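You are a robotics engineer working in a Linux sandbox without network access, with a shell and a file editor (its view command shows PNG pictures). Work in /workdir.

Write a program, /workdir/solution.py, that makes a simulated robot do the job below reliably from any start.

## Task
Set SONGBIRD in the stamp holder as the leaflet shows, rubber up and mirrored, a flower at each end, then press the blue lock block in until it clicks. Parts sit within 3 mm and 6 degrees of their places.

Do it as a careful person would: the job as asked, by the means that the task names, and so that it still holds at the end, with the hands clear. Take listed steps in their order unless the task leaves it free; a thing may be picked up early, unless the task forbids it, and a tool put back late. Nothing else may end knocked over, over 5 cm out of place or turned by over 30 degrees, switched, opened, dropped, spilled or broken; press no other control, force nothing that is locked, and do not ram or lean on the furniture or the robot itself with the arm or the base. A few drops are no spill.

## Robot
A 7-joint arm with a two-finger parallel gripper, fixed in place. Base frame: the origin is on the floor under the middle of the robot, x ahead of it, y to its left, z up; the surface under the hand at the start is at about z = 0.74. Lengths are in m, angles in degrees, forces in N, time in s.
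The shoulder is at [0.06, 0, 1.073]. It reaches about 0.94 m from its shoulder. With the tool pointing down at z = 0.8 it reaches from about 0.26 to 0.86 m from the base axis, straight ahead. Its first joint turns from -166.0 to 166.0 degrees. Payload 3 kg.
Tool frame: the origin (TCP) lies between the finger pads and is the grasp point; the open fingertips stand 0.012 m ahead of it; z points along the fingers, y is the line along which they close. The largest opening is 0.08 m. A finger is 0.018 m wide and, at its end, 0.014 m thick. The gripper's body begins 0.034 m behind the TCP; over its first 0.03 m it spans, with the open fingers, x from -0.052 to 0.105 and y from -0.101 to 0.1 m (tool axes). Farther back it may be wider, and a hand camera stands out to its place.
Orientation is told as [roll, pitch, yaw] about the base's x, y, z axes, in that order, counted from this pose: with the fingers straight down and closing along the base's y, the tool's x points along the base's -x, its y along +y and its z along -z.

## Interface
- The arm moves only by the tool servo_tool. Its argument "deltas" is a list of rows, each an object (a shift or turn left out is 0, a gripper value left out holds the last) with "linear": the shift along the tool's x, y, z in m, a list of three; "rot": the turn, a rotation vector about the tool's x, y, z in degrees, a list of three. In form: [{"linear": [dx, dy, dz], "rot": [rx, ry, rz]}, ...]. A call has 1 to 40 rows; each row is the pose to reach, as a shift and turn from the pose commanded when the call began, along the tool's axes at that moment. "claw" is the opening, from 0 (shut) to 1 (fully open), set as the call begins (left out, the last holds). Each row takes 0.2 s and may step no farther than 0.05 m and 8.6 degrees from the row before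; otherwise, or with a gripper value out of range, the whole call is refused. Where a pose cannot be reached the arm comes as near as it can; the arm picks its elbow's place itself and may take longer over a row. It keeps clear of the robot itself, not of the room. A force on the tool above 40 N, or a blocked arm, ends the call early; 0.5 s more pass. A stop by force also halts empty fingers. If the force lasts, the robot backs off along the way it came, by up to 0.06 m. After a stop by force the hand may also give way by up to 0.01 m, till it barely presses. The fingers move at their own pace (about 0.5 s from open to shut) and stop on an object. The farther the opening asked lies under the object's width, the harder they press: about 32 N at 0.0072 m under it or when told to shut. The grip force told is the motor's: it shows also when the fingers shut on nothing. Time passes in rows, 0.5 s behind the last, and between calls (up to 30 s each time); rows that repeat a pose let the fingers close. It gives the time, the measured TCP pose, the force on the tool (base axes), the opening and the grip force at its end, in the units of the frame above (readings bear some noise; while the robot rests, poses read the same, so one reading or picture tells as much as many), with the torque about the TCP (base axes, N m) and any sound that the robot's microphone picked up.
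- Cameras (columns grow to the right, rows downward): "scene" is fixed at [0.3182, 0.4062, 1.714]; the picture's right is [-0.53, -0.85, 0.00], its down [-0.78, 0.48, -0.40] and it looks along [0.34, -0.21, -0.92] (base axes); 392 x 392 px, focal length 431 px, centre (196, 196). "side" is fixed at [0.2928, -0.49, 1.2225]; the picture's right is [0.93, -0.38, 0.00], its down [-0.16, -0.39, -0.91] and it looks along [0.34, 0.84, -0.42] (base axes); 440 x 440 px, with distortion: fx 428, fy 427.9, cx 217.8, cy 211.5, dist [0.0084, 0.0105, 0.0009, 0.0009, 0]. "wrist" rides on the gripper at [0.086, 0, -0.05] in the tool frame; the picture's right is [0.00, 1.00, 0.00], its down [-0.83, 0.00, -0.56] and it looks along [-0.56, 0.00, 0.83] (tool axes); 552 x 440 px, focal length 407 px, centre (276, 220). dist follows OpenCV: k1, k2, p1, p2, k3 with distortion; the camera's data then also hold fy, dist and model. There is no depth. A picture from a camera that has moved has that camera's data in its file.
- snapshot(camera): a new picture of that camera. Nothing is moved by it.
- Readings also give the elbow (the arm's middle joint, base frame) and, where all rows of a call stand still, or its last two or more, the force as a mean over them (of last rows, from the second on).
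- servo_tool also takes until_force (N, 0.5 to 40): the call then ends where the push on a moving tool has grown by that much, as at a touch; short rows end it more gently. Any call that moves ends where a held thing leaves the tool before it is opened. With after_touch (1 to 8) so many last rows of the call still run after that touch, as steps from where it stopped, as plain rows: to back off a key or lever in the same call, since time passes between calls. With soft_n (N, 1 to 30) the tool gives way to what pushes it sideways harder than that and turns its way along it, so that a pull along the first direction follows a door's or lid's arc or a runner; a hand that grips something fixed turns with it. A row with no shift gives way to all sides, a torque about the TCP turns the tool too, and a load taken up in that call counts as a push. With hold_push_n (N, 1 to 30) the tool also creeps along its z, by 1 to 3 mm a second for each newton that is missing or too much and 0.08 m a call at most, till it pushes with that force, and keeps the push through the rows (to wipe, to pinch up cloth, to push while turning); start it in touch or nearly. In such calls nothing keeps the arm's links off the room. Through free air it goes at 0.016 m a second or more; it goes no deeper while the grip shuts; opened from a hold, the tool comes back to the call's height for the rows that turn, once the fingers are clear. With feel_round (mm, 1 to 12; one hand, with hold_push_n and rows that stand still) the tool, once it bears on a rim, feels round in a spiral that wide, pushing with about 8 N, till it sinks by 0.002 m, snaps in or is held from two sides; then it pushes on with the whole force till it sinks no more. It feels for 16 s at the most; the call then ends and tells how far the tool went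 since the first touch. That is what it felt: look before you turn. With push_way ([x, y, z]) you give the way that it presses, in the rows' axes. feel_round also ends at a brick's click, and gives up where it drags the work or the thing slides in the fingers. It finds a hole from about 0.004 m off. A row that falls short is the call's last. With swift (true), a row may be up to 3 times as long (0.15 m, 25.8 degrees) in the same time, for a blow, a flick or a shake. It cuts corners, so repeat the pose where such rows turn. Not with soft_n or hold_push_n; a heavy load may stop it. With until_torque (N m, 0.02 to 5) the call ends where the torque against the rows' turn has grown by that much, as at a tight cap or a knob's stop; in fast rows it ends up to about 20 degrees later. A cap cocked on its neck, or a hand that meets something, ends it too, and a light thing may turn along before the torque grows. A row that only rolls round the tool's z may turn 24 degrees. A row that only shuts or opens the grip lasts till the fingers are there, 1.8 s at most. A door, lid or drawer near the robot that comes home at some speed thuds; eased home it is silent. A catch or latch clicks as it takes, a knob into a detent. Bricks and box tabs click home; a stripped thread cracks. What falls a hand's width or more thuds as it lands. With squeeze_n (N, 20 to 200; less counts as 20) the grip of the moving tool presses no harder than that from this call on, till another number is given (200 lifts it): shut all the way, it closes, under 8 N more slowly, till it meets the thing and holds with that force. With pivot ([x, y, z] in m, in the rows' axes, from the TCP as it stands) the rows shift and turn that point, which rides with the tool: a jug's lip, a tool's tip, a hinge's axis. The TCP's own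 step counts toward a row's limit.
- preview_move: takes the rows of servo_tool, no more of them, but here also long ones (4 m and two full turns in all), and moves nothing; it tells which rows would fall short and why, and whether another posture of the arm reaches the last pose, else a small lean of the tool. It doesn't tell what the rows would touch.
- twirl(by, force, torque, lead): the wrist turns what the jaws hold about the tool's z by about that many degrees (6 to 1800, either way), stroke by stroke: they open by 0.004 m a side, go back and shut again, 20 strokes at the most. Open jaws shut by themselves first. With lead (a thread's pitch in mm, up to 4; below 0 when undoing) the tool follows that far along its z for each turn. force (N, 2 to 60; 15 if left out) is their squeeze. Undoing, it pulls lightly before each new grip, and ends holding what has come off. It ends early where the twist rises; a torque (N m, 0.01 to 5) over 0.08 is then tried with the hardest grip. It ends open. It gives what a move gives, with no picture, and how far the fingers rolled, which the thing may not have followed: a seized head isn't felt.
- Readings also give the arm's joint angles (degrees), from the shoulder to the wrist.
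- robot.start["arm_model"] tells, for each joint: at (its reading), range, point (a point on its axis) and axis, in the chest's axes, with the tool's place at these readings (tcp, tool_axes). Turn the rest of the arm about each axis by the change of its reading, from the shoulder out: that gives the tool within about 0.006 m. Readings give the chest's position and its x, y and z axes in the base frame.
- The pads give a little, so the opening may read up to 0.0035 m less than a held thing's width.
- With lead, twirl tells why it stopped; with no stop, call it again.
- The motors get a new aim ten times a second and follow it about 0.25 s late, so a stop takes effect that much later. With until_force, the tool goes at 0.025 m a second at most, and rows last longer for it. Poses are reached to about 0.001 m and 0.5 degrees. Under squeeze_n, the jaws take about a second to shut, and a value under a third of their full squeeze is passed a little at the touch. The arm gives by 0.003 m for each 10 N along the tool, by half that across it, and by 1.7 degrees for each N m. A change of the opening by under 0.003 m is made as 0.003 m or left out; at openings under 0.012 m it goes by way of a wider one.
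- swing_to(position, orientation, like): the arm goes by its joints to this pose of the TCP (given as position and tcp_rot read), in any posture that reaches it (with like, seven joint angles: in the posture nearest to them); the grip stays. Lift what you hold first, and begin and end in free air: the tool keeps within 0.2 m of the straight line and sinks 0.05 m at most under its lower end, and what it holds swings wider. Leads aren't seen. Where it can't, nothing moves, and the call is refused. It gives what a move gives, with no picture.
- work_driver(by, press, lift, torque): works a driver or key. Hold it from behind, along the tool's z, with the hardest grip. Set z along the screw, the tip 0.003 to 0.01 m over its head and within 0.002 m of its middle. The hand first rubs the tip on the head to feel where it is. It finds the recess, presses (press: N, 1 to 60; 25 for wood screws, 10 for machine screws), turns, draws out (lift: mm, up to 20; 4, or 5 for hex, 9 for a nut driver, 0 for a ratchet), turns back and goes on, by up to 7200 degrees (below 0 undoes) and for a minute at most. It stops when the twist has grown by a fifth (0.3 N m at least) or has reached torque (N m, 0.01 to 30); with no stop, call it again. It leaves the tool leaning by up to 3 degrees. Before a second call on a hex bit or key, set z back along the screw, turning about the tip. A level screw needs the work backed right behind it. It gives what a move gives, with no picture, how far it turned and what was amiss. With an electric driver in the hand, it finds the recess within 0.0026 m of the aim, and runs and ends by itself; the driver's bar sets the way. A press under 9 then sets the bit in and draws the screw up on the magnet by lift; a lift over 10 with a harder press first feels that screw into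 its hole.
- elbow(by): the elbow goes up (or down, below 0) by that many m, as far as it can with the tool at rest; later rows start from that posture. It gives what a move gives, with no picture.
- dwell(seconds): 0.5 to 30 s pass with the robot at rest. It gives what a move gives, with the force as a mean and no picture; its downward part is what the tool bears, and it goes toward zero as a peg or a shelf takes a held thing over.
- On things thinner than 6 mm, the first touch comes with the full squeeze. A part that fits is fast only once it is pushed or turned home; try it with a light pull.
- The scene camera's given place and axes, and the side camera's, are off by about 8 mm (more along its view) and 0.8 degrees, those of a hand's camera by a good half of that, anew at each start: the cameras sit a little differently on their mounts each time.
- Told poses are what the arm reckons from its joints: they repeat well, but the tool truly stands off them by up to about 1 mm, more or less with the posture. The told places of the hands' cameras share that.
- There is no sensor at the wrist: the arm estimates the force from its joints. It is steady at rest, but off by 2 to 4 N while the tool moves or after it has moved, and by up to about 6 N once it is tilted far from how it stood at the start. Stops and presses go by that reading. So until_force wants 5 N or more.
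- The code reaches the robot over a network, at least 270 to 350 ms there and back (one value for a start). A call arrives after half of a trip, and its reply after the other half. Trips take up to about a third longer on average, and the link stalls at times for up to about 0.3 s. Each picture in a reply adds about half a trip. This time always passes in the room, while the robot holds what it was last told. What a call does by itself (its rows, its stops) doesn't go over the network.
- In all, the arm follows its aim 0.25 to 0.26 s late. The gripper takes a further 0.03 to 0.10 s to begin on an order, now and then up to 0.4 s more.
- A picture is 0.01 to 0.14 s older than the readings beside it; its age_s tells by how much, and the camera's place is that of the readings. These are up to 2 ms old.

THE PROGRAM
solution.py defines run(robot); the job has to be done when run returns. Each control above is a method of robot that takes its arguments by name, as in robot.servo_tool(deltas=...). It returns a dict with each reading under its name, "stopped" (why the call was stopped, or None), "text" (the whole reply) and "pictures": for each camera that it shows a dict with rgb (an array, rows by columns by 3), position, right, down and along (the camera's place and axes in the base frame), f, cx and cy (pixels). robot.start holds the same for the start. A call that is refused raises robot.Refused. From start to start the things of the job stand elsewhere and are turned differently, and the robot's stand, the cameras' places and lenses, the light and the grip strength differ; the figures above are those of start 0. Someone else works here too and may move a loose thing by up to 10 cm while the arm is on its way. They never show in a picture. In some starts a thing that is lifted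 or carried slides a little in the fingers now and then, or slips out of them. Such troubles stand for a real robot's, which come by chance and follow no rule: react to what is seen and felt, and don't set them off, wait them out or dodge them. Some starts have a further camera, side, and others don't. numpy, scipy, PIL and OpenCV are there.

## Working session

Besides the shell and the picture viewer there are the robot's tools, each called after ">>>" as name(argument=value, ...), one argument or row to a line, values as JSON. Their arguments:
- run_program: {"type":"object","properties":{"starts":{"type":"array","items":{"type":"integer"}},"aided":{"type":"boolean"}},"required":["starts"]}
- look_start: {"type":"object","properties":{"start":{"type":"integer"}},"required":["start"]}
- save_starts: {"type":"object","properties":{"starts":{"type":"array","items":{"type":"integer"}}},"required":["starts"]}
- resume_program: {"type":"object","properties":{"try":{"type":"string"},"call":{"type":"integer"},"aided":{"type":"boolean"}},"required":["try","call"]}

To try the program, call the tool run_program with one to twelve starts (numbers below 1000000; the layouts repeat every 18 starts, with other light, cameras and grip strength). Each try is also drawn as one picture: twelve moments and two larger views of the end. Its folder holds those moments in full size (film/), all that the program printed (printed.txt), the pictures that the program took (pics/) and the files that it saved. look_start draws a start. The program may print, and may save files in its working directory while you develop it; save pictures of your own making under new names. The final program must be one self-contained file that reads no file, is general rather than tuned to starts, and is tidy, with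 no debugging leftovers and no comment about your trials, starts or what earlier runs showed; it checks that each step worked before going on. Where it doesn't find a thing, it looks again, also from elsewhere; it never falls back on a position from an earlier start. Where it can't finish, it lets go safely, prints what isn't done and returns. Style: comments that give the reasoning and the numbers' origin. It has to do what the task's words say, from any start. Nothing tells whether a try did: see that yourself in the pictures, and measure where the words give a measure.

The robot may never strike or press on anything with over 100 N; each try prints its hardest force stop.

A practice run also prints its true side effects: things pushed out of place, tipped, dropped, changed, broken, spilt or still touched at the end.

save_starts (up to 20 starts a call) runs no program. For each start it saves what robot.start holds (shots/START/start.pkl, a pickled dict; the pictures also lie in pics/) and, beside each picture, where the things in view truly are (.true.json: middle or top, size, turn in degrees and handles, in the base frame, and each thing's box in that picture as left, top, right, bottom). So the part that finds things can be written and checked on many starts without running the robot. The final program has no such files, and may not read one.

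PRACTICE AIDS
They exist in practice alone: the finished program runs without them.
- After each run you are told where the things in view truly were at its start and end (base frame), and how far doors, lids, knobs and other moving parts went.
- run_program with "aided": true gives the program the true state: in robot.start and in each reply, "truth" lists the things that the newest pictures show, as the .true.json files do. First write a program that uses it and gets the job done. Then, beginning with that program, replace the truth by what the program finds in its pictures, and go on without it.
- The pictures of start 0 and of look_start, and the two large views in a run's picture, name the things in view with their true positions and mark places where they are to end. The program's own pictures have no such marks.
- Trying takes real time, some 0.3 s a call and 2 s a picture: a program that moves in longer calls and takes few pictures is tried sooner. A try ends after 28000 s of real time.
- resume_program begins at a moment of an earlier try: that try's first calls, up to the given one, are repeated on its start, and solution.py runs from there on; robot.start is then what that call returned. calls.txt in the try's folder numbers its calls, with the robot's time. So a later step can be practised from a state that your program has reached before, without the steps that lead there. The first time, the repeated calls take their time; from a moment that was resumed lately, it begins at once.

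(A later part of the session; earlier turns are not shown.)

```bash
cd /workdir/dev; cat p4.py
```

```text
# ------------------------------------------------------------------------------------ the job

class Job:
    """What is known of the bench, and the steps of the work."""

    def __init__(self, robot):
        self.arm = Arm(robot)
        self.mat = self.holder = None
        self.loose = []         # the blocks that lie about
        self.row = []           # the parts that are set, with their poses in the holder's frame
        self.held = None        # the block in the fingers, with its pose in the tool's frame

    # ---------------------------------------------------------------- room

    def level_at(self, point):
        """The height of what a block would stand on there: the mat or the table."""
        on_mat = np.all(abs(self.mat.inv()(point)[:2]) < MAT_HALF)
        return self.mat.p[2] - (0 if on_mat else MAT_THICKNESS)

    def leaflet_box(self):
        # The scene camera alone places the mat only to about 30 mm.
        foot = LEAFLET_FOOT - [0 if self.arm.calibrated else 30 * MM, 0, 0]
        return Box(self.mat @ Pose(foot, turn('y', LEAFLET_LEAN)), (0, -1, -0.1), (0.5, 1, 0.32))

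    def holder_boxes(self):
        return [Box(self.holder, BASE_LOW, BASE_HIGH),
                Box(self.holder, (-RIM_HALF[0], -RIM_HALF[1], BASE_HIGH[2]), (*RIM_HALF, 0))]

    def row_boxes(self, holder=None):
        return [part.shape.box((holder or self.holder) @ part.pose) for part in self.row]

    def held_boxes(self, tool):
        return [self.held.shape.box(tool @ self.held.pose)] if self.held else []

    def obstacles(self, but=None):
        return [Box(self.mat, (-2, -2, -1), (2, 2, -MAT_THICKNESS)), self.leaflet_box(),
                Box(self.mat, (-MAT_HALF[0], -MAT_HALF[1], -1), (*MAT_HALF, 0)),
                *(Box(self.mat, *rail) for rail in RAILS), *self.holder_boxes(), *self.row_boxes(),
                *(block.box for block in self.loose if block is not but)]

    def hand_boxes(self, tool, opening):
        return finger_boxes(tool, opening) + body_boxes(tool)

    def headroom(self, tool):
        """How far hand and load are above the level for travel: 9 mm over a filled holder."""
        top = self.mat.p[2] + 44 * MM
        if self.holder:
            top = max(top, self.holder(rectangle(*RIM_HALF, 16 * MM))[:, 2].max())
        boxes = self.hand_boxes(tool, self.arm.opening) + self.held_boxes(tool)
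        return min(box.pose.p[2] - abs(box.pose.R[2]) @ box.half for box in boxes) - top - 9 * MM

    def above(self, tool):
        """The pose, raised to the level for travel if it is lower."""
        return tool.shifted(max(0, -self.headroom(tool)) * UP)

    def off_leaflet(self, tool):
        return least_gap(self.hand_boxes(tool, FULL_OPENING), [self.leaflet_box()]) > 2 * MM

    def route(self, goal):
        """A way through free air to the goal: straight, or else drawn back from the leaflet."""
        start = self.above(self.arm.aim)
        for back in (0, 0.03, 0.06, 0.1, 0.15):
            away = -back * self.mat.R[:, 0]
            corners = [start, start.shifted(away), goal.shifted(away), goal] if back else [start, goal]
            poses = [self.above(pose) for a, b in zip(corners, corners[1:]) for pose in between(a, b, 0.035)]
            if all(self.off_leaflet(pose) and stretch(pose) < 0.714 for pose in poses[:-1]):
                return [start] + poses if norm(start.p - self.arm.aim.p) > MM else poses
        raise Trouble('found no free way')

    def follow(self, corners, step=0.04, **options):
        """Moves straight from corner to corner, minding what is held. Gives why it stopped, if so."""
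        corners = [self.arm.aim] + corners
        stopped = self.arm.run([pose for a, b in zip(corners, corners[1:]) for pose in between(a, b, step)], **options)
        if self.held and self.arm.opening < self.width_held() - 4 * MM:
            kind, self.held = self.held.kind, None
            raise Trouble(f'{kind} slipped out of the fingers')
        return stopped

    def travel(self, goal, **options):
        for _ in range(2):
            stopped = self.follow(self.route(goal), 0.045, **options)
            if not stopped:
                return
        raise Trouble(f'a move was stopped: {stopped}')

    def width_held(self):
        return 2 * abs(self.held.pose.R[1]) @ self.held.shape.half

    # ---------------------------------------------------------------- looking

    def look_at(self, target, distance, yaw=None, pitch=30, merit=None):
        """Takes a picture of the target from the reachable pose nearest to that yaw (else the present
        one) and pitch. The camera looks straight down at a pitch of 34; 0 has the fingers plumb."""
        yaw = lean_and_yaw(self.arm.aim)[1] if yaw is None else yaw
        # The fingers hide the picture's foot, so the target is put 6 degrees over its middle.
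        ahead = (self.arm.seat @ self.arm.mount)(distance * np.array([0, -0.1, 1]))
        choices = []
        for way, lean in grid(yaw + np.arange(-180, 180, 15), (30, 20, 10, 0, -10, -20)):
            R = turn('yz', [lean, way]) @ TOOL_DOWN
            tool = Pose(target - R @ ahead, R)
            if reachable(tool):
                cost = abs(lean_and_yaw(tool)[1] - yaw) / 10 + abs(lean - pitch)
                choices.append((cost - (merit(tool(self.arm.seat.p)) if merit else 0), tool))
        for _, tool in sorted(choices, key=lambda choice: choice[0]):
            if self.headroom(tool) >= 0 and self.off_leaflet(tool):
                self.travel(tool)
                return self.arm.look()
        raise Trouble('found no place to look from')

    def locate_mat(self):
        """Finds the mat roughly, by the scene camera, or failing that by the wrist camera."""
        z = TABLE_Z + MAT_THICKNESS
        for camera in ('scene', 'wrist', 'scene'):
            self.mat = find_mat([View(self.arm.robot.snapshot(camera=camera)['pictures'][camera])], z, 5 * MM)
            if self.mat:
                return
            # The arm may be in the way: swing it aside, level, about the base.
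            self.arm.move(Pose(R=turn('z', -25 * np.sign(self.arm.aim.p[1]))) @ self.arm.aim)
        raise Trouble('found no mat')

    def locate_holder(self):
        """Searches for the holder, first where it was or at the mat's near edge, then all around."""
        spots = [self.mat([x, y, 0]) for x, y in ((-0.11, 0), (0, 0), (-0.11, 0.2), (-0.11, -0.2), (-0.25, 0))]
        for pitch, (spot, way) in zip(itertools.cycle((30, 15)), itertools.product(
                ([self.holder.p] if self.holder else []) + spots, (0, 90))):
            view = self.look_at(spot, 0.38, bearing(spot) + way, pitch)
            found = find_holder(view, self.mat.p[2] - BASE_LOW[2], self.held_boxes(view.tool))
            log('holder found', fmt(found))  # DEV
            if found:
                self.holder = found
                return view
        raise Trouble('found no holder')

    def calibrate(self):
        """Finds the camera's true seat: the one with which views from all round agree on the rim."""
        views = [self.locate_holder()]
        mount, holder = self.arm.mount, self.holder
        for way, pitch in ((-70, 0), (-30, 30), (20, 0), (70, 30), (120, 0), (170, 30)):
            views.append(self.look_at(holder.p, 0.25, bearing(holder.p) + way, pitch))
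            holder, mount, support = fit(holder, rim_edges(), views, (24, 14, 8, 4, 2, 2), (10, 10, 10, 3, 3, 3),
                                         mount=mount)
            log('calibrate', fmt(holder), Pose().step_to(mount, np.eye(3)) / np.repeat([MM, DEG], 3), support)  # DEV
        if support.min() < 0.7:
            raise Trouble('the views of the holder do not agree')
        self.holder, self.arm.mount = holder, mount
        self.mat = self.mat.at_height(holder.p[2] + BASE_LOW[2])
        return views

    def scan(self, view):
        """Brings the list of loose blocks up to date with a picture. Gives those that it shows."""
        fixed = self.holder_boxes() + self.row_boxes() + self.held_boxes(view.tool)
        seen = []
        for reader, mask, height, areas in ((read_glyph, view.red > 0.5, 25 * MM, (30, 330)),
                                            (read_lock, view.blue, 12 * MM, (400, 1300))):
            for patch, middle in blobs(view, mask, self.mat.p[2] + height, *areas):
                middle = view.on_level(view.project(middle), self.level_at(middle) + height)
                if self.leaflet_box().distance(middle) < 0 or any(box.cuts(view.cam.p, middle, 1) for box in fixed):
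                    continue
                others = fixed + [block.box for block in self.loose if norm(block.pose.p - middle) > 22 * MM]
                block = reader(view, patch, middle, others)
                if block:
                    seen.append(self.note(read_foot(view, block, others) if block.kind in TWO_WAY else block))
        # A block whose place now shows bare mat has been moved.
        for block in [block for block in self.loose if block not in seen]:
            spots = block.pose(grid((-0.6, 0, 0.6), (-0.6, 0, 0.6), [0.5]) * block.shape.half)
            if np.mean(view.sample(view.green * view.open, spots)) > 0.6:
                log('gone', block.kind, fmt(block.pose))  # DEV
                self.loose.remove(block)
        log('scan', ' '.join(f'{b.kind}{"" if b.sure else "?"}{miss(b)}' for b in seen))  # DEV
        return seen

    def note(self, block):
        """Enters a sighting. Gives the entry, which keeps the closer look if the block has not moved."""
        flipped = block.pose @ Pose(R=turn('z', 180))
        for known in self.loose:
            if known.kind == block.kind and norm(known.pose.p - block.pose.p) < 12 * MM:
                if not block.sure and known.pose.near(flipped, 12 * MM, 25):
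                    block.pose = flipped
                sure = block.sure or (known.sure and known.pose.near(block.pose, 12 * MM, 25))
                if block.seen_from < known.seen_from + 0.03 or not known.pose.near(block.pose, 3 * MM, 6):
                    known.pose, known.seen_from = block.pose, block.seen_from
                known.sure = sure
                return known
        # There is one block of each kind but the flower, and no two blocks share a place.
        self.loose = [known for known in self.loose if norm(known.pose.p - block.pose.p) >= 12 * MM
                      and (known.kind != block.kind or block.kind == 'flower')] + [block]
        return block

    def missing(self):
        """The kinds still needed that have not been found."""
        have = [block.kind for block in self.loose]
        need = ROW[len(self.row):]
        return [kind for kind in set(need) if need.count(kind) > have.count(kind)]

    def survey(self, views=()):
        """Looks the mat over. While a part is missing, looks again from other sides and around it."""
        views = list(views)
        side = 1 if self.mat.inv()(self.arm.aim.p)[1] > 0 else -1
        for y in side * np.array([0.3, 0.1, -0.1, -0.3]):
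            spot = self.mat([0.04, y, 0])
            views.append(self.look_at(spot, 0.3, bearing(spot)))
        if not self.arm.calibrated:
            self.mat = find_mat(views, self.mat.p[2], 2 * MM) or self.mat
            self.arm.calibrated = True
            log('mat', fmt(self.mat))  # DEV
        for view in views:
            self.scan(view)
        for x, way in ((0.08, 60), (-0.08, 0), (0.08, -60), (-0.22, 90)):
            side = -side
            for y in side * np.array([0.38, 0.19, 0, -0.19, -0.38]):
                if not self.missing():
                    return
                log('missing', self.missing())  # DEV
                spot = self.mat([x, y, 0])
                self.scan(self.look_at(spot, 0.24, bearing(spot) + way))

    def find_foot(self, block):
        """Looks at the end faces of a block that could be either way round."""
        others = self.holder_boxes() + [other.box for other in self.loose if other is not block]
        eyes = []

        def merit(eye):
            side = np.sign(block.pose.inv()(eye)[1])
            face = block.pose(grid((-4, 4), [13.5 * side], (-5, 8)) * MM)
            hidden = any(box.cuts(eye, face, 1).any() for box in others)
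            again = any(norm(eye - old) < 0.05 for old in eyes)
            return 200 * (abs(unit(eye - block.pose.p) @ block.pose.R[:, 1]) - hidden - again)

        while not block.sure and block in self.loose and len(eyes) < 3:
            view = self.look_at(block.pose.p, 0.19, pitch=0, merit=merit)
            eyes.append(view.cam.p)
            self.scan(view)

    def track_holder(self, views, reaches, spread):
        """Refits the holder's pose to new pictures, if it is about where it was."""
        others = self.row_boxes() + [box for view in views[-1:] for box in self.held_boxes(view.tool)]
        pose, _, support = fit(self.holder, rim_edges(others), views, reaches, spread, self.holder.R)
        log('holder', self.holder.step_to(pose, self.holder.R) / np.repeat([MM, DEG], 3), support, fmt(pose))  # DEV
        if support.min() < 0.75:
            return False
        self.holder = pose
        return True

    def check_row(self):
        """Looks at the holder from above and measures where each part of the row stands."""
        view = self.look_at(self.holder.p, 0.27)
        if not self.track_holder([view], (8, 4, 2, 1.5), (3, 3, 2, 2, 2, 2)):
            self.locate_holder()
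            view = self.look_at(self.holder.p, 0.27)
            if not self.track_holder([view], (12, 8, 4, 2, 1.5), (5, 5, 5, 3, 3, 3)):
                raise Trouble('lost sight of the holder')
        for index, part in enumerate(self.row):
            is_lock = part.kind == 'lock'
            pose, _, support = fit(self.holder @ part.pose, block_edges(part.kind, body=is_lock), [view], (3, 1.5, 1.5),
                                   (2, 0.4, 3 if is_lock else 0.4, 1, 1, 1), self.holder.R)
            match = body_match(view, view.blue, 'lock', pose) if is_lock else glyph_match(view, part.kind, pose)
            part.pose = self.holder.inv() @ pose
            log('  row', part.kind, place_in_row(index).step_to(part.pose, np.eye(3)) / np.repeat([MM, DEG], 3), support, round(match, 2))  # DEV
        self.scan(view)

    def measure_held(self, view):
        """Measures how the block sits in the fingers. The pads fix all but a slide and a swing."""
        kind, tool = self.held.kind, view.tool
        others = self.row_boxes()
        pose, _, support = fit(tool @ self.held.pose, block_edges(kind, others, on_mat=False), [view], (5, 2.5, 1.5),
                               (1.5, 0.5, 1.5, 0.7, 2, 0.7), tool.R)
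        log('held', self.held.pose.step_to(tool.inv() @ pose, np.eye(3)) / np.repeat([MM, DEG], 3), support, fmt(tool.inv() @ pose))  # DEV
        self.held.pose = tool.inv() @ pose

    # ---------------------------------------------------------------- picking up and putting down

    def fits_in_row(self, held, opening):
        """Whether a part held like that (pose in the tool's frame) can be lowered into its place."""
        tool = self.holder @ place_in_row(len(self.row)) @ held.inv()
        # The parts may stand 0.45 mm off the trough's middle, so shut fingers must not overhang them.
        boxes = self.holder_boxes() + [Box(self.holder @ place_in_row(i), -part.shape.half * [1, 1.2, 1],
                                           part.shape.half * [1, 1.2, 1]) for i, part in enumerate(self.row)]
        return (reachable(tool) and reachable(self.above(tool)) and self.off_leaflet(tool)
                and norm(lean_and_yaw(tool)[0]) < 12 * DEG and abs(held.R[1, 1]) > 0.99
                and least_gap(finger_boxes(tool, opening), boxes) > 0.2 * MM)

    def room_for(self, tool, width, block):
        """The widest opening up to 4 mm a side with which the hand is clear there, and the room left."""
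        obstacles = self.obstacles(but=block)
        if not (reachable(tool) and reachable(self.above(tool)) and least_gap(body_boxes(tool), obstacles) > MM):
            return None
        for side in (4 * MM, 3 * MM, 2 * MM):
            gap = least_gap(finger_boxes(tool, width + 2 * side), obstacles)
            if gap > 0.6 * side:
                return width + 2 * side, min(side, gap)
        return None

    def setting_grip(self, block, pose):
        """The best grip from which the block at that pose goes straight into the row, or None.

        The fingers take it by its ends, with their tips 13 mm over its foot so that they stay 3 mm
        over the rim, and so far to the LOCK side that they don't overhang its neighbour. Gives the
        cost, the tool's pose, the opening and the block's pose, turned round if that is alike.
        """
        if pose.tilt > 12:
            return None
        least = max(0, FINGER_HALF + 0.8 * MM - block.shape.half[0])
        yaw, choices = lean_and_yaw(self.arm.aim)[1], []
        for about, way, more in grid((0, 180) if block.kind in ('flower', 'lock') else [0], (0, 180), (0, 2, 4)):
            shift = least + more * MM
            grip = Pose([shift, 0, 13 * MM], turn('z', way) @ TOOL_DOWN)
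            turned = pose @ Pose(R=turn('z', about))
            room = shift < block.shape.half[0] - MM and self.room_for(turned @ grip, 2 * HALF_LENGTH, block)
            if room and self.fits_in_row(grip.inv(), 2 * HALF_LENGTH):
                yaws = [yaw] + [lean_and_yaw(at @ grip)[1] for at in (turned, self.holder @ place_in_row(len(self.row)))]
                cost = np.sum(abs(np.diff(yaws))) / 200 + more - 2 * room[1] / MM
                choices.append((cost, turned @ grip, room[0], turned))
        return min(choices, key=lambda choice: choice[0], default=None)

    def any_grip(self, block):
        """The best grip by which the block can be lifted at all, or None: by either pair of faces,
        off its middle, or leaning out to gain reach. Gives what setting_grip gives."""
        yaw, choices = lean_and_yaw(self.arm.aim)[1], []
        for way, lean, shift in grid((0, 90, 180, 270), (0, -10, 10, -20, 20, -30, 30, -40, 40), (0, -3, 3, -6, 6)):
            width, depth = 2 * block.shape.half[[0, 1] if way % 180 else [1, 0]]
            if abs(shift * MM) > depth / 2 - 2 * MM:
                continue
            # The lowest corner of the fingertips stays 9 mm over the mat, and so over its rails.
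            height = 9 * MM + FINGER_TIP * np.cos(lean * DEG) + FINGER_HALF * abs(np.sin(lean * DEG)) - HALF_HEIGHT
            tool = block.pose @ Pose(R=turn('z', way)) @ Pose([shift * MM, 0, height], turn('y', lean) @ TOOL_DOWN)
            room = self.room_for(tool, width, block)
            if room:
                cost = (abs(lean_and_yaw(tool)[1] - yaw) / 200 + abs(lean) / 8 + abs(shift) / 3 - 2 * room[1] / MM
                        + max(0, stretch(tool) - 0.69) / (5 * MM))
                choices.append((cost, tool, room[0], block.pose))
        return min(choices, key=lambda choice: choice[0], default=None)

    def pick(self, block, choose_grip):
        """Looks at the block from over its grip until the grip holds good, then lifts it."""
        for _ in range(4):
            grip = choose_grip()
            if not grip:
                raise Trouble(f'found no grip on {block.kind}')
            self.travel(self.above(grip[1]).shifted(15 * MM * UP), claw=grip[2] / FULL_OPENING)
            if block not in self.scan(self.arm.look()):
                block.seen_from = np.inf
                if block not in self.loose or block not in self.scan(self.look_at(block.pose.p, 0.2)):
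                    self.loose = [other for other in self.loose if other is not block]
                    raise Trouble(f'{block.kind} is not where it was')
            grip = choose_grip()
            if grip and grip[1].at_height(0).near(self.arm.pose.at_height(0), 8 * MM, 10):
                break
        else:
            raise Trouble(f'could not line up over {block.kind}')
        _, tool, opening, block.pose = grip
        log('pick', block.kind, fmt(tool), 'opening', opening)  # DEV
        self.follow([tool.at_height(block.box.corners()[:, 2].max() + 24 * MM)], claw=opening / FULL_OPENING)
        stopped = self.follow([tool], 5 * MM, until_force=8)
        if stopped:
            raise Trouble(f'the fingers met something beside {block.kind}: {stopped}')
        self.arm.grip(0)
        in_hand = self.arm.pose.inv() @ block.pose
        self.held = Block(block.kind, in_hand.shifted([0, -in_hand.p[1], 0]), block.sure)
        self.loose.remove(block)
        # The pads give, so the opening reads up to 3.5 mm under the width.
        if not -4 * MM < self.arm.opening - self.width_held() < 1.5 * MM:
            self.held = None
            self.arm.grip(opening)
            raise Trouble(f'the fingers did not close on {block.kind}')
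        self.follow([self.above(self.arm.aim)], 0.02)
        self.measure_held(self.arm.look())

    def release(self):
        """Opens by 3.5 mm a side, which is clear of the block and of its neighbours, and rises."""
        self.arm.grip(self.width_held() + 7 * MM)
        self.held = None
        self.follow([self.above(self.arm.aim)], 0.02)

    def free_places(self):
        """Spots on the mat with room for the fingers on all sides, the nearest to the hand first."""
        spots = self.mat(grid(np.arange(-0.12, 0.07, 0.02), np.arange(-0.38, 0.39, 0.02), [0]))
        boxes = [block.box for block in self.loose] + self.holder_boxes()
        room = np.min([box.distance(spots + 15 * MM * UP) for box in boxes], 0)
        far = np.maximum(norm((spots - SHOULDER)[:, :2]) - 0.68, 0)
        cost = norm(spots - self.arm.aim.p) + 0.5 * norm(spots - self.holder.p) + 5 * far
        return [spots[i] for i in np.argsort(cost) if room[i] > 45 * MM]

    def put_down(self, to_set=True):
        """Stands the held block on a free spot, turned so that it can go into the row from there."""
        held, yaw = self.held, lean_and_yaw(self.arm.aim)[1]
        for spot in self.free_places()[:40]:
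            choices = []
            for way in range(0, 360, 20):
                pose = Pose(spot + HALF_HEIGHT * UP, turn('z', way))
                tool = pose @ held.pose.inv()
                grip = self.setting_grip(held, pose) if to_set else [0]
                if grip and self.room_for(tool, self.width_held(), None):
                    choices.append((grip[0] + abs(lean_and_yaw(tool)[1] - yaw) / 100, pose))
            if choices:
                break
        else:
            raise Trouble(f'found no free place for {held.kind}')
        pose = min(choices, key=lambda choice: choice[0])[1]
        log('put down', held.kind, fmt(pose))  # DEV
        self.travel(self.above(pose @ held.pose.inv()))
        view = self.arm.look()
        self.measure_held(view)
        tool = pose @ held.pose.inv()
        self.follow([tool.shifted(30 * MM * UP)])
        self.follow([tool], 5 * MM, until_force=8)
        block = Block(held.kind, pose, held.sure)
        self.loose.append(block)
        self.release()
        return block

    # ---------------------------------------------------------------- setting

    def tool_for(self, along, up):
        """The tool's pose that holds the part so far along the row and over its place."""
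        return self.holder @ place_in_row(len(self.row)).shifted([along, 0, up]) @ self.held.pose.inv()

    def insert(self):
        """Lowers the held part into the trough a little way off its neighbour and slides it up to it."""
        index, kind = len(self.row), self.held.kind
        place = place_in_row(index).p[0]
        # From over the trough's middle neither end is in the picture, so first look from near the
        # end on the camera's side.
        side = np.sign(self.tool_for(0, 0).R[:, 0] @ self.holder.R[:, 0])
        self.travel(self.above(self.tool_for(side * max(0, 0.06 - side * place), 0)))
        first = self.arm.look()
        self.measure_held(first)
        if not self.track_holder([first], (8, 4, 2, 1.5), (2, 2, 1.5, 0.7, 1, 1)):
            raise Trouble('the holder is not where it was')
        ahead = max(0, self.row[-1].pose.p[0] - place_in_row(index - 1).p[0]) if self.row else 0
        gap = 0 if kind == 'lock' else ahead + 2 * MM
        over = TROUGH_DEPTH + 19 * MM       # 3 mm over the neighbours' rubber
        self.follow([self.above(self.tool_for(gap, 0)), self.tool_for(gap, over)])
        view = self.arm.look()
        self.measure_held(view)
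        if not self.track_holder([first, view], (3, 1.5, 1.5), (1, 1, 1, 0.7, 1, 1)):
            raise Trouble('the holder has moved')
        if not self.fits_in_row(self.held.pose, self.arm.opening):
            raise Trouble(f'{kind} has slid in the fingers')
        self.follow([self.tool_for(gap, over)])
        if kind == 'lock':
            return self.press_lock()
        stopped = self.follow([self.tool_for(gap, 0.6 * MM)], 3 * MM, until_force=8)
        if stopped:
            raise Trouble(f'{kind} did not go in: {stopped}')
        self.follow([self.tool_for(0, 0.6 * MM)], MM)
        view = self.arm.look()
        self.measure_held(view)
        self.track_holder([view], (3, 1.5, 1.5), (0.5, 1, 1, 0.7, 1, 1))
        log('at place', place_in_row(index).step_to(self.holder.inv() @ view.tool @ self.held.pose, np.eye(3)) / np.repeat([MM, DEG], 3))  # DEV
        self.row.append(Block(kind, place_in_row(index), True))
        self.release()

    def press_lock(self):
        self.follow([self.tool_for(0, 0)], 2 * MM, until_force=8)
        view = self.arm.look()
        self.measure_held(view)
        self.track_holder([view], (6, 3, 1.5, 1.5), (1, 1, 3, 2, 2, 1))
        log('at place', place_in_row(10).step_to(self.holder.inv() @ view.tool @ self.held.pose, np.eye(3)) / np.repeat([MM, DEG], 3))  # DEV
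        self.row.append(Block('lock', self.holder.inv() @ view.tool @ self.held.pose, True))
        R = self.arm.aim.R
        self.release()
        top = Pose(self.holder(place_in_row(10).p + (HALF_HEIGHT + FINGER_TIP) * UP), R)
        self.follow([top.shifted(15 * MM * UP)], claw=0)
        for force in (8, 20, 30):
            self.follow([top.shifted(-12 * MM * UP)], 2 * MM, until_force=force)
            view = self.arm.look()
            self.track_holder([view], (10, 6, 3, 1.5, 1.5), (1, 1, 3, 2, 2, 1))
            log('tip', force, self.holder.inv()(view.tool([0, 0, FINGER_TIP])) / MM, self.arm.reading['text'])  # DEV
            self.follow([top.shifted(8 * MM * UP)], 2 * MM)
        self.follow([self.above(self.arm.aim)], 0.02)

    def set_next(self):
        """Fetches the next part of the row and sets it."""
        kind = ROW[len(self.row)]
        if not any(block.kind == kind for block in self.loose):
            self.survey()
        blocks = [block for block in self.loose if block.kind == kind]
        if not blocks:
            raise Trouble(f'found no {kind}')
        block = min(blocks, key=lambda b: (not self.setting_grip(b, b.pose), norm(b.pose.p - self.arm.aim.p)))
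        self.find_foot(block)
        if not (block.sure and self.setting_grip(block, block.pose)):
            self.pick(block, lambda: self.any_grip(block))
            block = self.put_down()
            self.find_foot(block)
        self.pick(block, lambda: self.setting_grip(block, block.pose))
        self.insert()
        self.check_row()

    def work(self):
        self.locate_mat()
        self.survey(self.calibrate())
        for attempt in range(20):
            try:
                while len(self.row) < len(ROW):
                    log('=====', ROW[len(self.row)])  # DEV
                    self.set_next()
                return
            except Trouble as trouble:
                print(trouble)
                log('TROUBLE', trouble)  # DEV
                self.follow([self.above(self.arm.aim)], 0.02)
                if self.held:
                    self.put_down(False)
                else:
                    self.arm.grip(FULL_OPENING)
                self.check_row()
                if 'slipped' in str(trouble):  # DEV
                    self.survey()  # DEV
                    if self.missing(): return  # DEV


def run(robot):
    Job(robot).work()
```

```bash
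cd /workdir/runs/006_start17; grep -v '^   move\|^   look' log.txt | cut -c1-200 | head -150
```

```text
holder found [562.3 103.0 775.9 y106.7 t0.8]
calibrate [557.0 98.2 778.7 y106.6 t0.3] [-4.43 -3.61 -2.97  0.38  0.07  0.16] [1. 1.]
calibrate [556.8 96.6 776.4 y106.5 t0.3] [-4.86 -2.75 -0.21  0.66 -0.06  0.14] [1. 1. 1.]
calibrate [557.0 97.0 777.1 y106.6 t0.2] [-4.46 -2.92 -0.83  0.58 -0.06  0.03] [1.   1.   1.   0.96]
calibrate [556.8 97.0 777.0 y106.6 t0.1] [-4.67 -3.08 -0.81  0.57 -0.03  0.13] [1.   1.   1.   0.96 1.  ]
calibrate [556.9 96.9 777.0 y106.5 t0.1] [-4.49 -3.1  -0.68  0.57 -0.08  0.16] [1.   1.   1.   0.96 1.   1.  ]
calibrate [556.9 96.9 777.0 y106.6 t0.1] [-4.51 -3.05 -0.69  0.58 -0.07  0.15] [1.   1.   1.   0.96 1.   1.   1.  ]
mat [670.5 119.7 749.0 y0.0 t0.0]
scan D(-0.8,0.4,0.6,0)
scan 
scan 
scan O?(0.3,0.2,0.8,180)
scan O?(0.2,0.6,0.7,180)
scan N?(-0.7,0.2,0.3,1)
scan N?(-0.8,0.2,0.3,1)
scan S?(0.1,-0.3,0.6,0) A[643.0 344.6 761.6 y-90.1 t0.1] flower(-0.4,-0.6,0.3,-179)
scan N?(-0.4,-0.8,0.3,1) D(-0.3,-0.7,0.7,0)
scan E(0.4,0.0,0.6,1) O?(0.1,-0.3,0.6,180) B(-0.1,0.1,0.3,-1)
scan E(-0.7,-0.9,1.1,1) R(-0.5,-1.1,0.7,-0) G(-0.6,-0.4,1.0,-1) flower(-0.2,-1.0,0.7,180) lock(-0.1,-1.1,0.6,0)
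missing ['I']
scan G(-0.6,-0.7,1.6,0) lock(-0.2,-0.7,1.1,-0)
missing ['I']
scan G(-0.0,0.3,1.3,-0) E(-0.2,-0.3,0.6,1) O?(-0.3,-0.8,1.1,-180) B(-0.7,-0.2,0.7,0)
missing ['I']
scan D(-0.4,-0.4,1.0,0)
missing ['I']
scan D(0.3,-0.1,0.7,-0) S?(-0.1,-0.1,1.3,1) A(-0.2,-0.3,1.2,1) I?(-0.5,0.0,1.0,-180) flower(-0.7,-0.3,0.7,-179)
===== flower
scan A(0.5,0.2,0.7,0) flower(0.6,0.0,1.3,1)
pick flower [617.6 397.6 775.3 y-15.4 t179.9] opening 0.034
held [ 0.61 -0.05  0.47  0.   -0.95 -0.07] [1.   0.68] [2.4 -0.0 13.5 y179.8 t179.2]
held [-0.19 -0.01 -0.14  0.02 -0.77 -0.15] [0.96 0.81] [2.3 -0.1 13.3 y179.6 t178.4]
holder [-0.02 -0.33  0.21  0.05 -0.16  0.02] [1.] [557.2 97.0 777.2 y106.6 t0.2]
held [ 0.1   0.04 -0.13 -0.06 -0.25 -0.18] [0.96 0.76] [2.4 -0.0 13.2 y179.5 t178.2]
holder [-0.08  0.03  0.11 -0.05 -0.05 -0.05] [0.93 0.32] [557.2 96.9 777.3 y106.5 t0.2]
TROUBLE the holder has moved
put down flower [650.5 79.7 761.0 y100.0 t0.0]
held [-0.13 -0.02  0.35 -0.03  1.12  0.1 ] [1.   0.77] [2.2 -0.0 13.6 y179.6 t179.3]
holder [ 0.11  0.32 -0.53  0.02 -0.03 -0.03] [1.] [556.9 97.0 776.7 y106.5 t0.2]
scan flower(-0.6,0.8,0.4,-0) D(0.3,-0.1,0.7,-0) N?(-0.9,0.3,0.2,1)
===== flower
scan flower(-0.2,-0.7,1.2,-0)
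pick flower [650.4 81.4 775.2 y-80.0 t179.9] opening 0.034
held [-0.35 -0.05  0.32  0.09 -0.73  0.04] [1.   0.75] [1.7 -0.0 13.2 y179.9 t179.2]
held [ 0.    0.01 -0.35 -0.04 -1.43 -0.05] [0.92 0.75] [1.7 -0.0 12.9 y179.8 t177.8]
holder [-0.25  0.21  0.36  0.09 -0.04 -0.03] [1.] [556.7 96.7 777.0 y106.5 t0.3]
held [ 0.18 -0.01 -0.14 -0.02 -0.27 -0.02] [1.   0.75] [1.9 -0.1 12.8 y179.8 t177.5]
holder [-0.09  0.08  0.31 -0.07 -0.11  0.07] [0.91 0.98] [556.7 96.6 777.4 y106.6 t0.4]
held [-0.7   0.04 -0.54 -0.14 -3.91 -0.08] [0.67 0.75] [1.2 -0.0 12.2 y179.7 t173.6]
holder [ 0.   -0.26  0.03  0.11  0.06  0.05] [1.] [556.9 96.7 777.4 y106.6 t0.3]
at place [ 1.46  0.12  1.92  0.11 -4.02 -0.09]
holder [ 0.41 -0.08 -0.67 -0.1   0.03 -0.08] [1.] [556.9 97.1 776.7 y106.5 t0.3]
  row flower [ 0.33  0.03  0.02 -0.03  0.09  0.03] [1.] 0.79
scan D(0.3,-0.1,0.7,-0) N?(-0.8,0.4,0.3,1)
===== D
scan D(-0.1,-1.1,1.5,0) N(-0.2,-0.8,0.7,1)
pick D [691.1 222.0 775.5 y-101.9 t179.9] opening 0.034
held [-0.72 -0.03  0.84 -0.02 -0.71  0.01] [1.   0.82] [0.5 -0.0 14.2 y179.7 t179.5]
held [-0.28  0.05  0.08 -0.08 -0.41 -0.07] [0.96 0.86] [0.2 0.0 14.3 y179.7 t179.0]
holder [-0.5   0.26  0.68 -0.05 -0.05  0.  ] [1.] [556.8 96.5 777.4 y106.6 t0.3]
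held [-0.18 -0.03  0.08  0.11 -0.15 -0.08] [0.96 0.84] [0.1 -0.0 14.4 y179.6 t178.9]
holder [ 0.2  -0.09  0.14 -0.07 -0.11 -0.02] [0.93 1.  ] [556.8 96.7 777.5 y106.5 t0.5]
TROUBLE D has slid in the fingers
put down D [650.5 59.7 761.0 y100.0 t0.0]
held [ 0.45  0.01 -0.17 -0.09  0.5   0.09] [1.  0.8] [0.5 0.0 14.2 y179.7 t179.4]
holder [ 0.3  -0.35 -0.51  0.18  0.2   0.01] [1.] [557.1 97.1 777.0 y106.5 t0.3]
  row flower [ 0.48  0.01  0.03 -0.01  0.16 -0.  ] [1.] 0.75
scan D(0.2,0.4,0.6,1) N(-0.2,-0.8,0.7,1)
===== D
scan D(0.2,-1.5,1.1,1)
pick D [650.0 59.6 775.1 y-80.2 t179.8] opening 0.034
held [-0.83 -0.    0.57  0.03 -0.65 -0.02] [1.  0.8] [0.3 -0.0 13.7 y179.9 t179.5]
held [-0.74  0.15  0.36 -0.28 -0.47  0.05] [0.96 0.82] [-0.5 0.1 14.0 y180.0 t179.0]
holder [-0.2   0.28  0.4   0.15 -0.09 -0.03] [1.] [556.9 96.8 777.4 y106.5 t0.4]
held [ 0.47 -0.09 -0.25  0.24  0.22 -0.19] [1.   0.84] [-0.0 0.1 13.8 y179.8 t179.3]
holder [ 0.01  0.06  0.15 -0.11 -0.2   0.  ] [0.96 1.  ] [556.8 96.8 777.6 y106.5 t0.5]
TROUBLE D has slid in the fingers
put down D [650.5 59.7 761.0 y100.0 t0.0]
held [ 0.15  0.01 -0.03  0.    0.26  0.01] [1.   0.81] [0.1 0.1 13.7 y179.8 t179.5]
holder [ 0.09 -0.11 -0.71  0.01  0.26  0.03] [1.] [556.9 97.0 776.9 y106.5 t0.3]
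  row flower [ 0.49  0.05  0.05 -0.07  0.21 -0.03] [1.] 0.77
scan D(0.4,0.3,0.6,1) N(-0.2,-0.8,0.7,1)
===== D
scan D(0.9,-1.3,1.2,1)
pick D [650.7 59.8 775.2 y-80.4 t179.8] opening 0.034
held [-0.9   0.06  0.72  0.02 -0.45  0.08] [1.   0.79] [0.2 0.1 13.4 y179.8 t179.7]
held [-0.12  0.01  0.06 -0.04 -0.11  0.01] [0.96 0.81] [0.1 0.1 13.5 y179.8 t179.6]
holder [-0.22 -0.11  0.46 -0.01 -0.1  -0.03] [0.99] [557.0 96.8 777.3 y106.5 t0.4]
held [-0.07  0.    0.03  0.01 -0.02 -0.04] [0.96 0.81] [0.0 0.1 13.5 y179.8 t179.6]
holder [ 0.11  0.04  0.22  0.07 -0.14 -0.  ] [0.93 0.98] [557.0 96.9 777.6 y106.5 t0.5]
TROUBLE D has slid in the fingers
put down D [650.5 59.7 761.0 y100.0 t0.0]
held [ 0.11  0.02 -0.02  0.01  0.16  0.05] [1.   0.79] [0.1 0.1 13.5 y179.8 t179.7]
holder [ 0.15  0.15 -0.9   0.04  0.22  0.04] [1.] [556.8 97.0 776.7 y106.6 t0.4]
  row flower [ 0.5   0.06  0.06 -0.08  0.27 -0.  ] [1.] 0.75
scan D(0.3,0.3,0.5,0) N(-0.2,-0.8,0.7,1)
===== D
scan D(0.9,-1.3,1.3,-0)
pick D [650.7 59.8 775.3 y-80.0 t179.8] opening 0.034
held [-0.75  0.1   0.81  0.03 -0.6  -0.07] [1.   0.84] [0.5 0.1 14.0 y179.9 t179.4]
held [-0.26  0.03  0.11 -0.09 -0.26 -0.04] [0.92 0.79] [0.2 0.1 14.1 y179.8 t179.1]
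holder [-0.3  -0.11  0.72 -0.11  0.02  0.01] [1.] [557.0 96.7 777.4 y106.6 t0.3]
held [-0.02 -0.06  0.01  0.14 -0.02 -0.01] [0.96 0.81] [0.2 0.1 14.1 y179.8 t179.1]
holder [ 0.05  0.09  0.28 -0.2  -0.23 -0.  ] [0.92 0.97] [556.9 96.7 777.7 y106.6 t0.5]
TROUBLE D has slid in the fingers
put down D [650.5 59.7 761.0 y100.0 t0.0]
held [ 0.27  0.05 -0.08 -0.03  0.3  -0.03] [1.   0.81] [0.5 0.1 14.0 y179.8 t179.4]
holder [ 0.08 -0.17 -0.97  0.01  0.16 -0.01] [1.] [557.0 96.9 776.7 y106.5 t0.3]
  row flower [ 0.52  0.01  0.08 -0.02  0.35 -0.03] [1.] 0.78
scan D(-0.4,0.6,0.6,0) N(-0.2,-0.8,0.7,1)
===== D
scan D(-0.1,-1.0,1.2,0)
pick D [650.7 60.2 775.2 y-79.7 t179.8] opening 0.034
held [-0.79  0.1   0.57 -0.09 -0.56  0.01] [1.   0.84] [0.9 0.1 13.5 y179.9 t179.4]
held [-0.27  0.04  0.09 -0.06 -0.29 -0.17] [0.96 0.84] [0.6 0.1 13.6 y179.7 t179.1]
holder [-0.05 -0.01  0.76  0.19  0.01 -0.05] [1.] [557.0 96.8 777.5 y106.5 t0.3]
held [ 0.48  0.01  0.99  0.36  0.33 -0.06] [0.93 0.45] [1.1 0.1 14.6 y179.6 t179.4]
holder [-0.01  0.    0.21  0.02 -0.21  0.03] [0.93 1.  ] [557.0 96.8 777.7 y106.5 t0.6]
TROUBLE D did not go in: stopped in row 11: the force on the tool changed by as much as was asked; the commanded pose now lies on the row's line, as far along as the tool got
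put down D [650.5 59.7 761.0 y100.0 t0.0]
held [ 0.43 -0.09  0.95 -0.18  3.98  0.1 ] [0.69 0.33] [1.5 0.1 15.5 y179.7 t176.6]
holder [ 0.1   0.1  -0.83 -0.12  0.26  0.04] [1.] [556.9 96.9 776.8 y106.6 t0.3]
  row flower [ 0.5  -0.02  0.1   0.01  0.39 -0.01] [1.] 0.78
scan D(-0.2,0.7,0.6,1) N(-0.2,-0.8,0.7,1)
===== D
scan D(0.5,-0.8,1.4,1)
pick D [650.3 61.4 775.4 y-80.3 t179.8] opening 0.034
held [-0.43  0.08  0.94 -0.   -0.6  -0.  ] [1.   0.86] [0.8 0.1 13.6 y-180.0 t179.3]
held [-0.24  0.01  0.12 -0.07 -0.28 -0.08] [0.92 0.86] [0.6 0.1 13.7 y179.9 t179.1]
holder [-0.1   0.02  0.57  0.13 -0.08 -0.  ] [0.98] [556.9 96.8 777.4 y106.6 t0.4]
held [-0.05  0.01  0.02 -0.   -0.08 -0.08] [0.96 0.84] [0.6 0.1 13.8 y179.8 t179.0]
holder [-0.04  0.1   0.35 -0.05 -0.23  0.01] [0.94 0.98] [556.8 96.7 777.8 y106.6 t0.6]
held [ 0.7  -0.05 -0.29  0.04  1.54 -0.06] [0.94] [1.2 0.1 13.5 y179.8 t179.5]
holder [-0.25 -0.1   0.24 -0.15 -0.13 -0.02] [1.] [557.0 96.5 778.0 y106.6 t0.7]
at place [-0.8  -0.42  0.69  0.21  1.7   0.1 ]
holder [ 0.34  0.01 -1.41 -0.38  0.01  0.05] [1.] [556.9 96.8 776.6 y106.6 t0.8]
  row flower [-0.17 -0.07  0.13  0.08  0.38  0.02] [1.] 0.77
  row D [-0.2  -0.26  0.05  0.34  0.07 -0.17] [1.] 0.78
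scan N(-0.2,-0.8,0.7,1)
===== R
scan flower(-0.3,-0.3,0.8,-179) R(-1.1,-0.4,1.4,-0)
pick R [621.9 -125.4 775.4 y-179.2 t179.9] opening 0.034
held [-1.02  0.04  0.81 -0.08 -0.47 -0.05] [1.   0.67] [-0.3 0.0 13.9 y-179.9 t179.4]
held [-0.37  0.05  0.11 -0.28 -0.36 -0.11] [0.88 0.82] [-0.6 0.1 14.0 y-180.0 t179.0]
holder [ 0.04 -0.25  1.07 -0.01  0.2  -0.  ] [0.99] [557.1 96.9 777.7 y106.6 t0.6]
held [ 0.03  0.   -0.01  0.03 -0.   -0.06] [0.92 0.79] [-0.6 0.1 14.0 y179.9 t179.0]
holder [-0.1   0.24 -0.01  0.13  0.02  0.07] [0.93 0.96] [556.9 96.7 777.7 y106.7 t0.6]
TROUBLE R has slid in the fingers
put down R [650.5 79.7 761.0 y100.0 t0.0]
held [ 0.28 -0.02 -0.1   0.04  0.32 -0.06] [1.   0.79] [-0.3 0.1 13.9 y179.9 t179.4]
```

```bash
cd /workdir/runs/006_start17; grep -n 'TROUBLE D did not' log.txt; awk '/TROUBLE D did not/{print NR}' log.txt | head -1 | { read n; sed -n "$((n-14)),$((n+8))p" log.txt | cut -c1-260; }; grep -n 'holder has moved' log.txt; sed -n 85,100p log.txt | cut -c1-220
```

```text
281:TROUBLE D did not go in: stopped in row 11: the force on the tool changed by as much as was asked; the commanded pose now lies on the row's line, as far along as the tool got
   move [650.7 60.4 775.2 y-79.8 t179.9] {'claw': 0.0} err [-0.02  0.33 -0.06 -0.04  0.   -0.11] t 236.6 F [-0.4, -0.1, -1.0] w 0.0253 J [-11  37  16 116 -20  30 -81]  
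   move [650.7 60.5 827.2 y-79.8 t179.9]  err [-0.21 -0.17 -0.45 -0.03  0.   -0.07] t 238.2 F [0.4, 0.4, -1.3] w 0.0253 J [-14  31  19 117 -17  35 -83]  
   look #157
held [-0.79  0.1   0.57 -0.09 -0.56  0.01] [1.   0.84] [0.9 0.1 13.5 y179.9 t179.4]
   move [576.8 30.6 827.8 y-73.6 t179.7]  err [-0.29 -0.05 -0.44  0.17  0.08 -0.1 ] t 240.2 F [0.2, 0.6, -0.7] w 0.0253 J [-20  22  21 133 -17  27 -91]  
   look #159
held [-0.27  0.04  0.09 -0.06 -0.29 -0.17] [0.96 0.84] [0.6 0.1 13.6 y179.7 t179.1]
holder [-0.05 -0.01  0.76  0.19  0.01 -0.05] [1.] [557.0 96.8 777.5 y106.5 t0.3]
   move [576.3 32.6 821.7 y-73.8 t179.4]  err [ 0.31 -0.6   0.85  0.11 -0.07  0.11] t 242.1 F [0.4, 0.2, -0.2] w 0.0253 J [-19  22  20 133 -18  27 -90]  
   look #161
held [ 0.48  0.01  0.99  0.36  0.33 -0.06] [0.93 0.45] [1.1 0.1 14.6 y179.6 t179.4]
holder [-0.01  0.    0.21  0.02 -0.21  0.03] [0.93 1.  ] [557.0 96.8 777.7 y106.5 t0.6]
   move [576.4 32.9 822.6 y-73.8 t179.6]  err [ 0.73  0.04 -0.61 -0.03 -0.1   0.14] t 243.7 F [0.6, 0.3, -0.5] w 0.0253 J [-19  22  21 133 -18  27 -90]  
   move [576.2 33.1 794.2 y-73.8 t179.6] {'until_force': 8} err [ 0.08 -0.59  1.89 -0.03 -0.1   0.14] t 246.9 F [0.5, 0.4, 0.3] w 0.0253 J [-17  26  18 132 -20  24 -88] stopped in row 11: the force on the tool changed by as much as was asked; the commanded pos
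TROUBLE D did not go in: stopped in row 11: the force on the tool changed by as much as was asked; the commanded pose now lies on the row's line, as far along as the tool got
   move [576.3 32.5 830.3 y-73.7 t179.7]  err [-0.2  0.2 -0.2 -0.   0.  -0. ] t 248.3 F [-0.4, 0.9, -0.3] w 0.0253 J [-20  21  22 133 -17  28 -91]  
put down D [650.5 59.7 761.0 y100.0 t0.0]
   move [650.4 61.0 830.2 y-80.4 t179.4]  err [ 0.36  0.24 -0.   -0.09 -0.24 -0.13] t 249.9 F [-0.2, 0.0, 0.1] w 0.0253 J [-13  30  19 117 -18  35 -81]  
   look #166
held [ 0.43 -0.09  0.95 -0.18  3.98  0.1 ] [0.69 0.33] [1.5 0.1 15.5 y179.7 t176.6]
   move [650.4 60.3 806.6 y-80.3 t176.6]  err [-0.02 -0.11  0.42  0.16 -0.42 -0.25] t 251.5 F [-0.1, 1.0, -0.3] w 0.0253 J [-16  34  21 117 -15  32 -85]  
   move [650.4 60.3 776.6 y-80.3 t176.6] {'until_force': 8} err [-0.02 -0.21  2.02  0.03 -0.24 -0.34] t 254.0 F [0.4, 0.9, -0.4] w 0.0253 J [-15  37  19 116 -16  30 -84] stopped in row 8: the force on the tool changed by as much as was asked; the commanded pos
   move [650.4 60.1 778.6 y-80.6 t176.6] {'claw': 0.41375245985766484} err [0. 0. 0. 0. 0. 0.] t 255.4 F [0.4, 0.9, -0.4] w 0.0333 J [-15  37  19 116 -16  30 -84]  
77:TROUBLE the holder has moved
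884:TROUBLE the holder has moved
960:TROUBLE the holder has moved
999:TROUBLE the holder has moved
   move [650.2 82.1 774.8 y-80.4 t179.4] {'claw': 0.4144668249186099} err [ 0.36  0.18 -0.27  0.13  0.02  0.09] t 94.4 F [-0.1, -0.1, -1.0] w 0.0333 J [-11  38  18 114 -23  31 -76]  
   move [650.3 82.2 814.7 y-80.4 t179.4]  err [-0.35 -0.47  0.21  0.09  0.02  0.07] t 95.8 F [0.0, 1.3, -0.9] w 0.0333 J [-13  33  21 116 -21  34 -78]  
   move [542.3 157.8 961.3 y-80.3 t150.0]  err [ 0.29  0.12 -0.23  0.01 -0.09 -0.1 ] t 98.0 F [0.1, -0.5, -1.4] w 0.0333 J [  6   7  21 127 -36  61 -50]  
   look #51
holder [ 0.11  0.32 -0.53  0.02 -0.03 -0.03] [1.] [556.9 97.0 776.7 y106.5 t0.2]
scan flower(-0.6,0.8,0.4,-0) D(0.3,-0.1,0.7,-0) N?(-0.9,0.3,0.2,1)
===== flower
   move [650.0 82.9 829.1 y-80.3 t179.9] {'claw': 0.42500000000000004} err [-0.41  0.03  0.02 -0.08 -0.04  0.08] t 100.8 F [-0.4, 0.4, 0.1] w 0.0333 J [-12  31  20 117 -18  35 -80]  
   look #53
scan flower(-0.2,-0.7,1.2,-0)
pick flower [650.4 81.4 775.2 y-80.0 t179.9] opening 0.034
   move [650.4 81.4 799.9 y-80.0 t179.9] {'claw': 0.42500000000000004} err [-0.34  0.53  0.01 -0.07 -0.05 -0.18] t 102.5 F [0.2, 0.4, -0.4] w 0.0333 J [-11  34  18 116 -20  32 -79]  
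   move [650.4 81.4 775.2 y-80.0 t179.9] {'until_force': 8} err [-0.14 -0.07 -0.08 -0.07 -0.05 -0.18] t 104.5 F [-0.2, 0.1, -0.4] w 0.0333 J [-10  38  17 115 -21  30 -78]  
   move [650.4 81.4 775.2 y-80.1 t179.9] {'claw': 0.0} err [-0.2  -0.05 -0.05 -0.05 -0.04 -0.12] t 105.9 F [-0.2, 0.1, -0.4] w 0.0253 J [-10  38  17 115 -21  30 -78]  
   move [650.3 81.3 827.0 y-80.1 t180.0]  err [-0.14  0.16 -0.21 -0.03 -0.03 -0.09] t 107.5 F [0.0, 0.9, -0.7] w 0.0253 J [-12  31  20 117 -18  35 -80]  
   look #58
```

```bash
cd /workdir/dev; cat > show.py <<'EOF'
import sys, pickle, cv2, numpy as np
run, out = sys.argv[1], sys.argv[2]
import glob
d = glob.glob(f'/workdir/runs/{int(run):03d}_*')[0]
start, calls = pickle.load(open(d + '/calls.pkl', 'rb'))
ims = []
for n in sys.argv[3:]:
    pics = calls[int(n) - 1][2]['pictures']
    im = list(pics.values())[0]['rgb'][..., ::-1].copy()
    im = cv2.resize(im, (552, 440)) if im.shape[1] != 552 else im
    cv2.putText(im, n, (5, 20), 0, 0.6, (0, 255, 255), 2); ims.append(im)
cols = 2 if len(ims) in (2, 4) else min(3, len(ims))
while len(ims) % cols: ims.append(np.zeros_like(ims[0]))
sheet = np.vstack([np.hstack(ims[i:i + cols]) for i in range(0, len(ims), cols)])
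if len(ims) <= 2: sheet = cv2.resize(sheet, None, fx=1.6, fy=1.6, interpolation=cv2.INTER_CUBIC)
cv2.imwrite(f'/workdir/v/{out}.png', sheet)
EOF
sed -n 68,77p ../runs/006_start17/log.txt | cut -c1-120; python3 show.py 6 a 42 44 159 161 166 157
```

```text
held [ 0.61 -0.05  0.47  0.   -0.95 -0.07] [1.   0.68] [2.4 -0.0 13.5 y179.8 t179.2]
   move [580.8 16.4 827.5 y-73.6 t179.2]  err [ 0.5  -0.85 -0.84 -0.11  0.27  0.14] t 83.3 F [-0.7, -0.8, -0.5] w 0.0253
   look #40
held [-0.19 -0.01 -0.14  0.02 -0.77 -0.15] [0.96 0.81] [2.3 -0.1 13.3 y179.6 t178.4]
holder [-0.02 -0.33  0.21  0.05 -0.16  0.02] [1.] [557.2 97.0 777.2 y106.6 t0.2]
   move [580.6 18.2 821.2 y-73.8 t178.6]  err [ 0.58 -0.02 -0.64  0.22 -0.12  0.39] t 85.2 F [-0.6, -0.7, -0.1] w 0.0253
   look #42
held [ 0.1   0.04 -0.13 -0.06 -0.25 -0.18] [0.96 0.76] [2.4 -0.0 13.2 y179.5 t178.2]
holder [-0.08  0.03  0.11 -0.05 -0.05 -0.05] [0.93 0.32] [557.2 96.9 777.3 y106.5 t0.2]
TROUBLE the holder has movedTraceback (most recent call last):
  File "/workdir/dev/show.py", line 9, in <module>
    im = list(pics.values())[0]['rgb'][..., ::-1].copy()
         ~~~~~~~~~~~~~~~~~~~^^^
IndexError: list index out of range
```

View /workdir/v/a.png

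```text
The path /workdir/v/a.png does not exist. Please provide a valid path.
```

```bash
cd /workdir/dev; python3 -c "
import pickle
s,c=pickle.load(open('../runs/006_start17/calls.pkl','rb'))
for i in range(38,46): print(i+1,c[i][0],list(c[i][2].get('pictures',{})))
"; python3 show.py 6 a 40 42 159 161 166 157
```

```text
39 servo_tool []
40 snapshot ['wrist']
41 servo_tool []
42 snapshot ['wrist']
43 servo_tool []
44 servo_tool []
45 snapshot ['wrist']
46 servo_tool []
```

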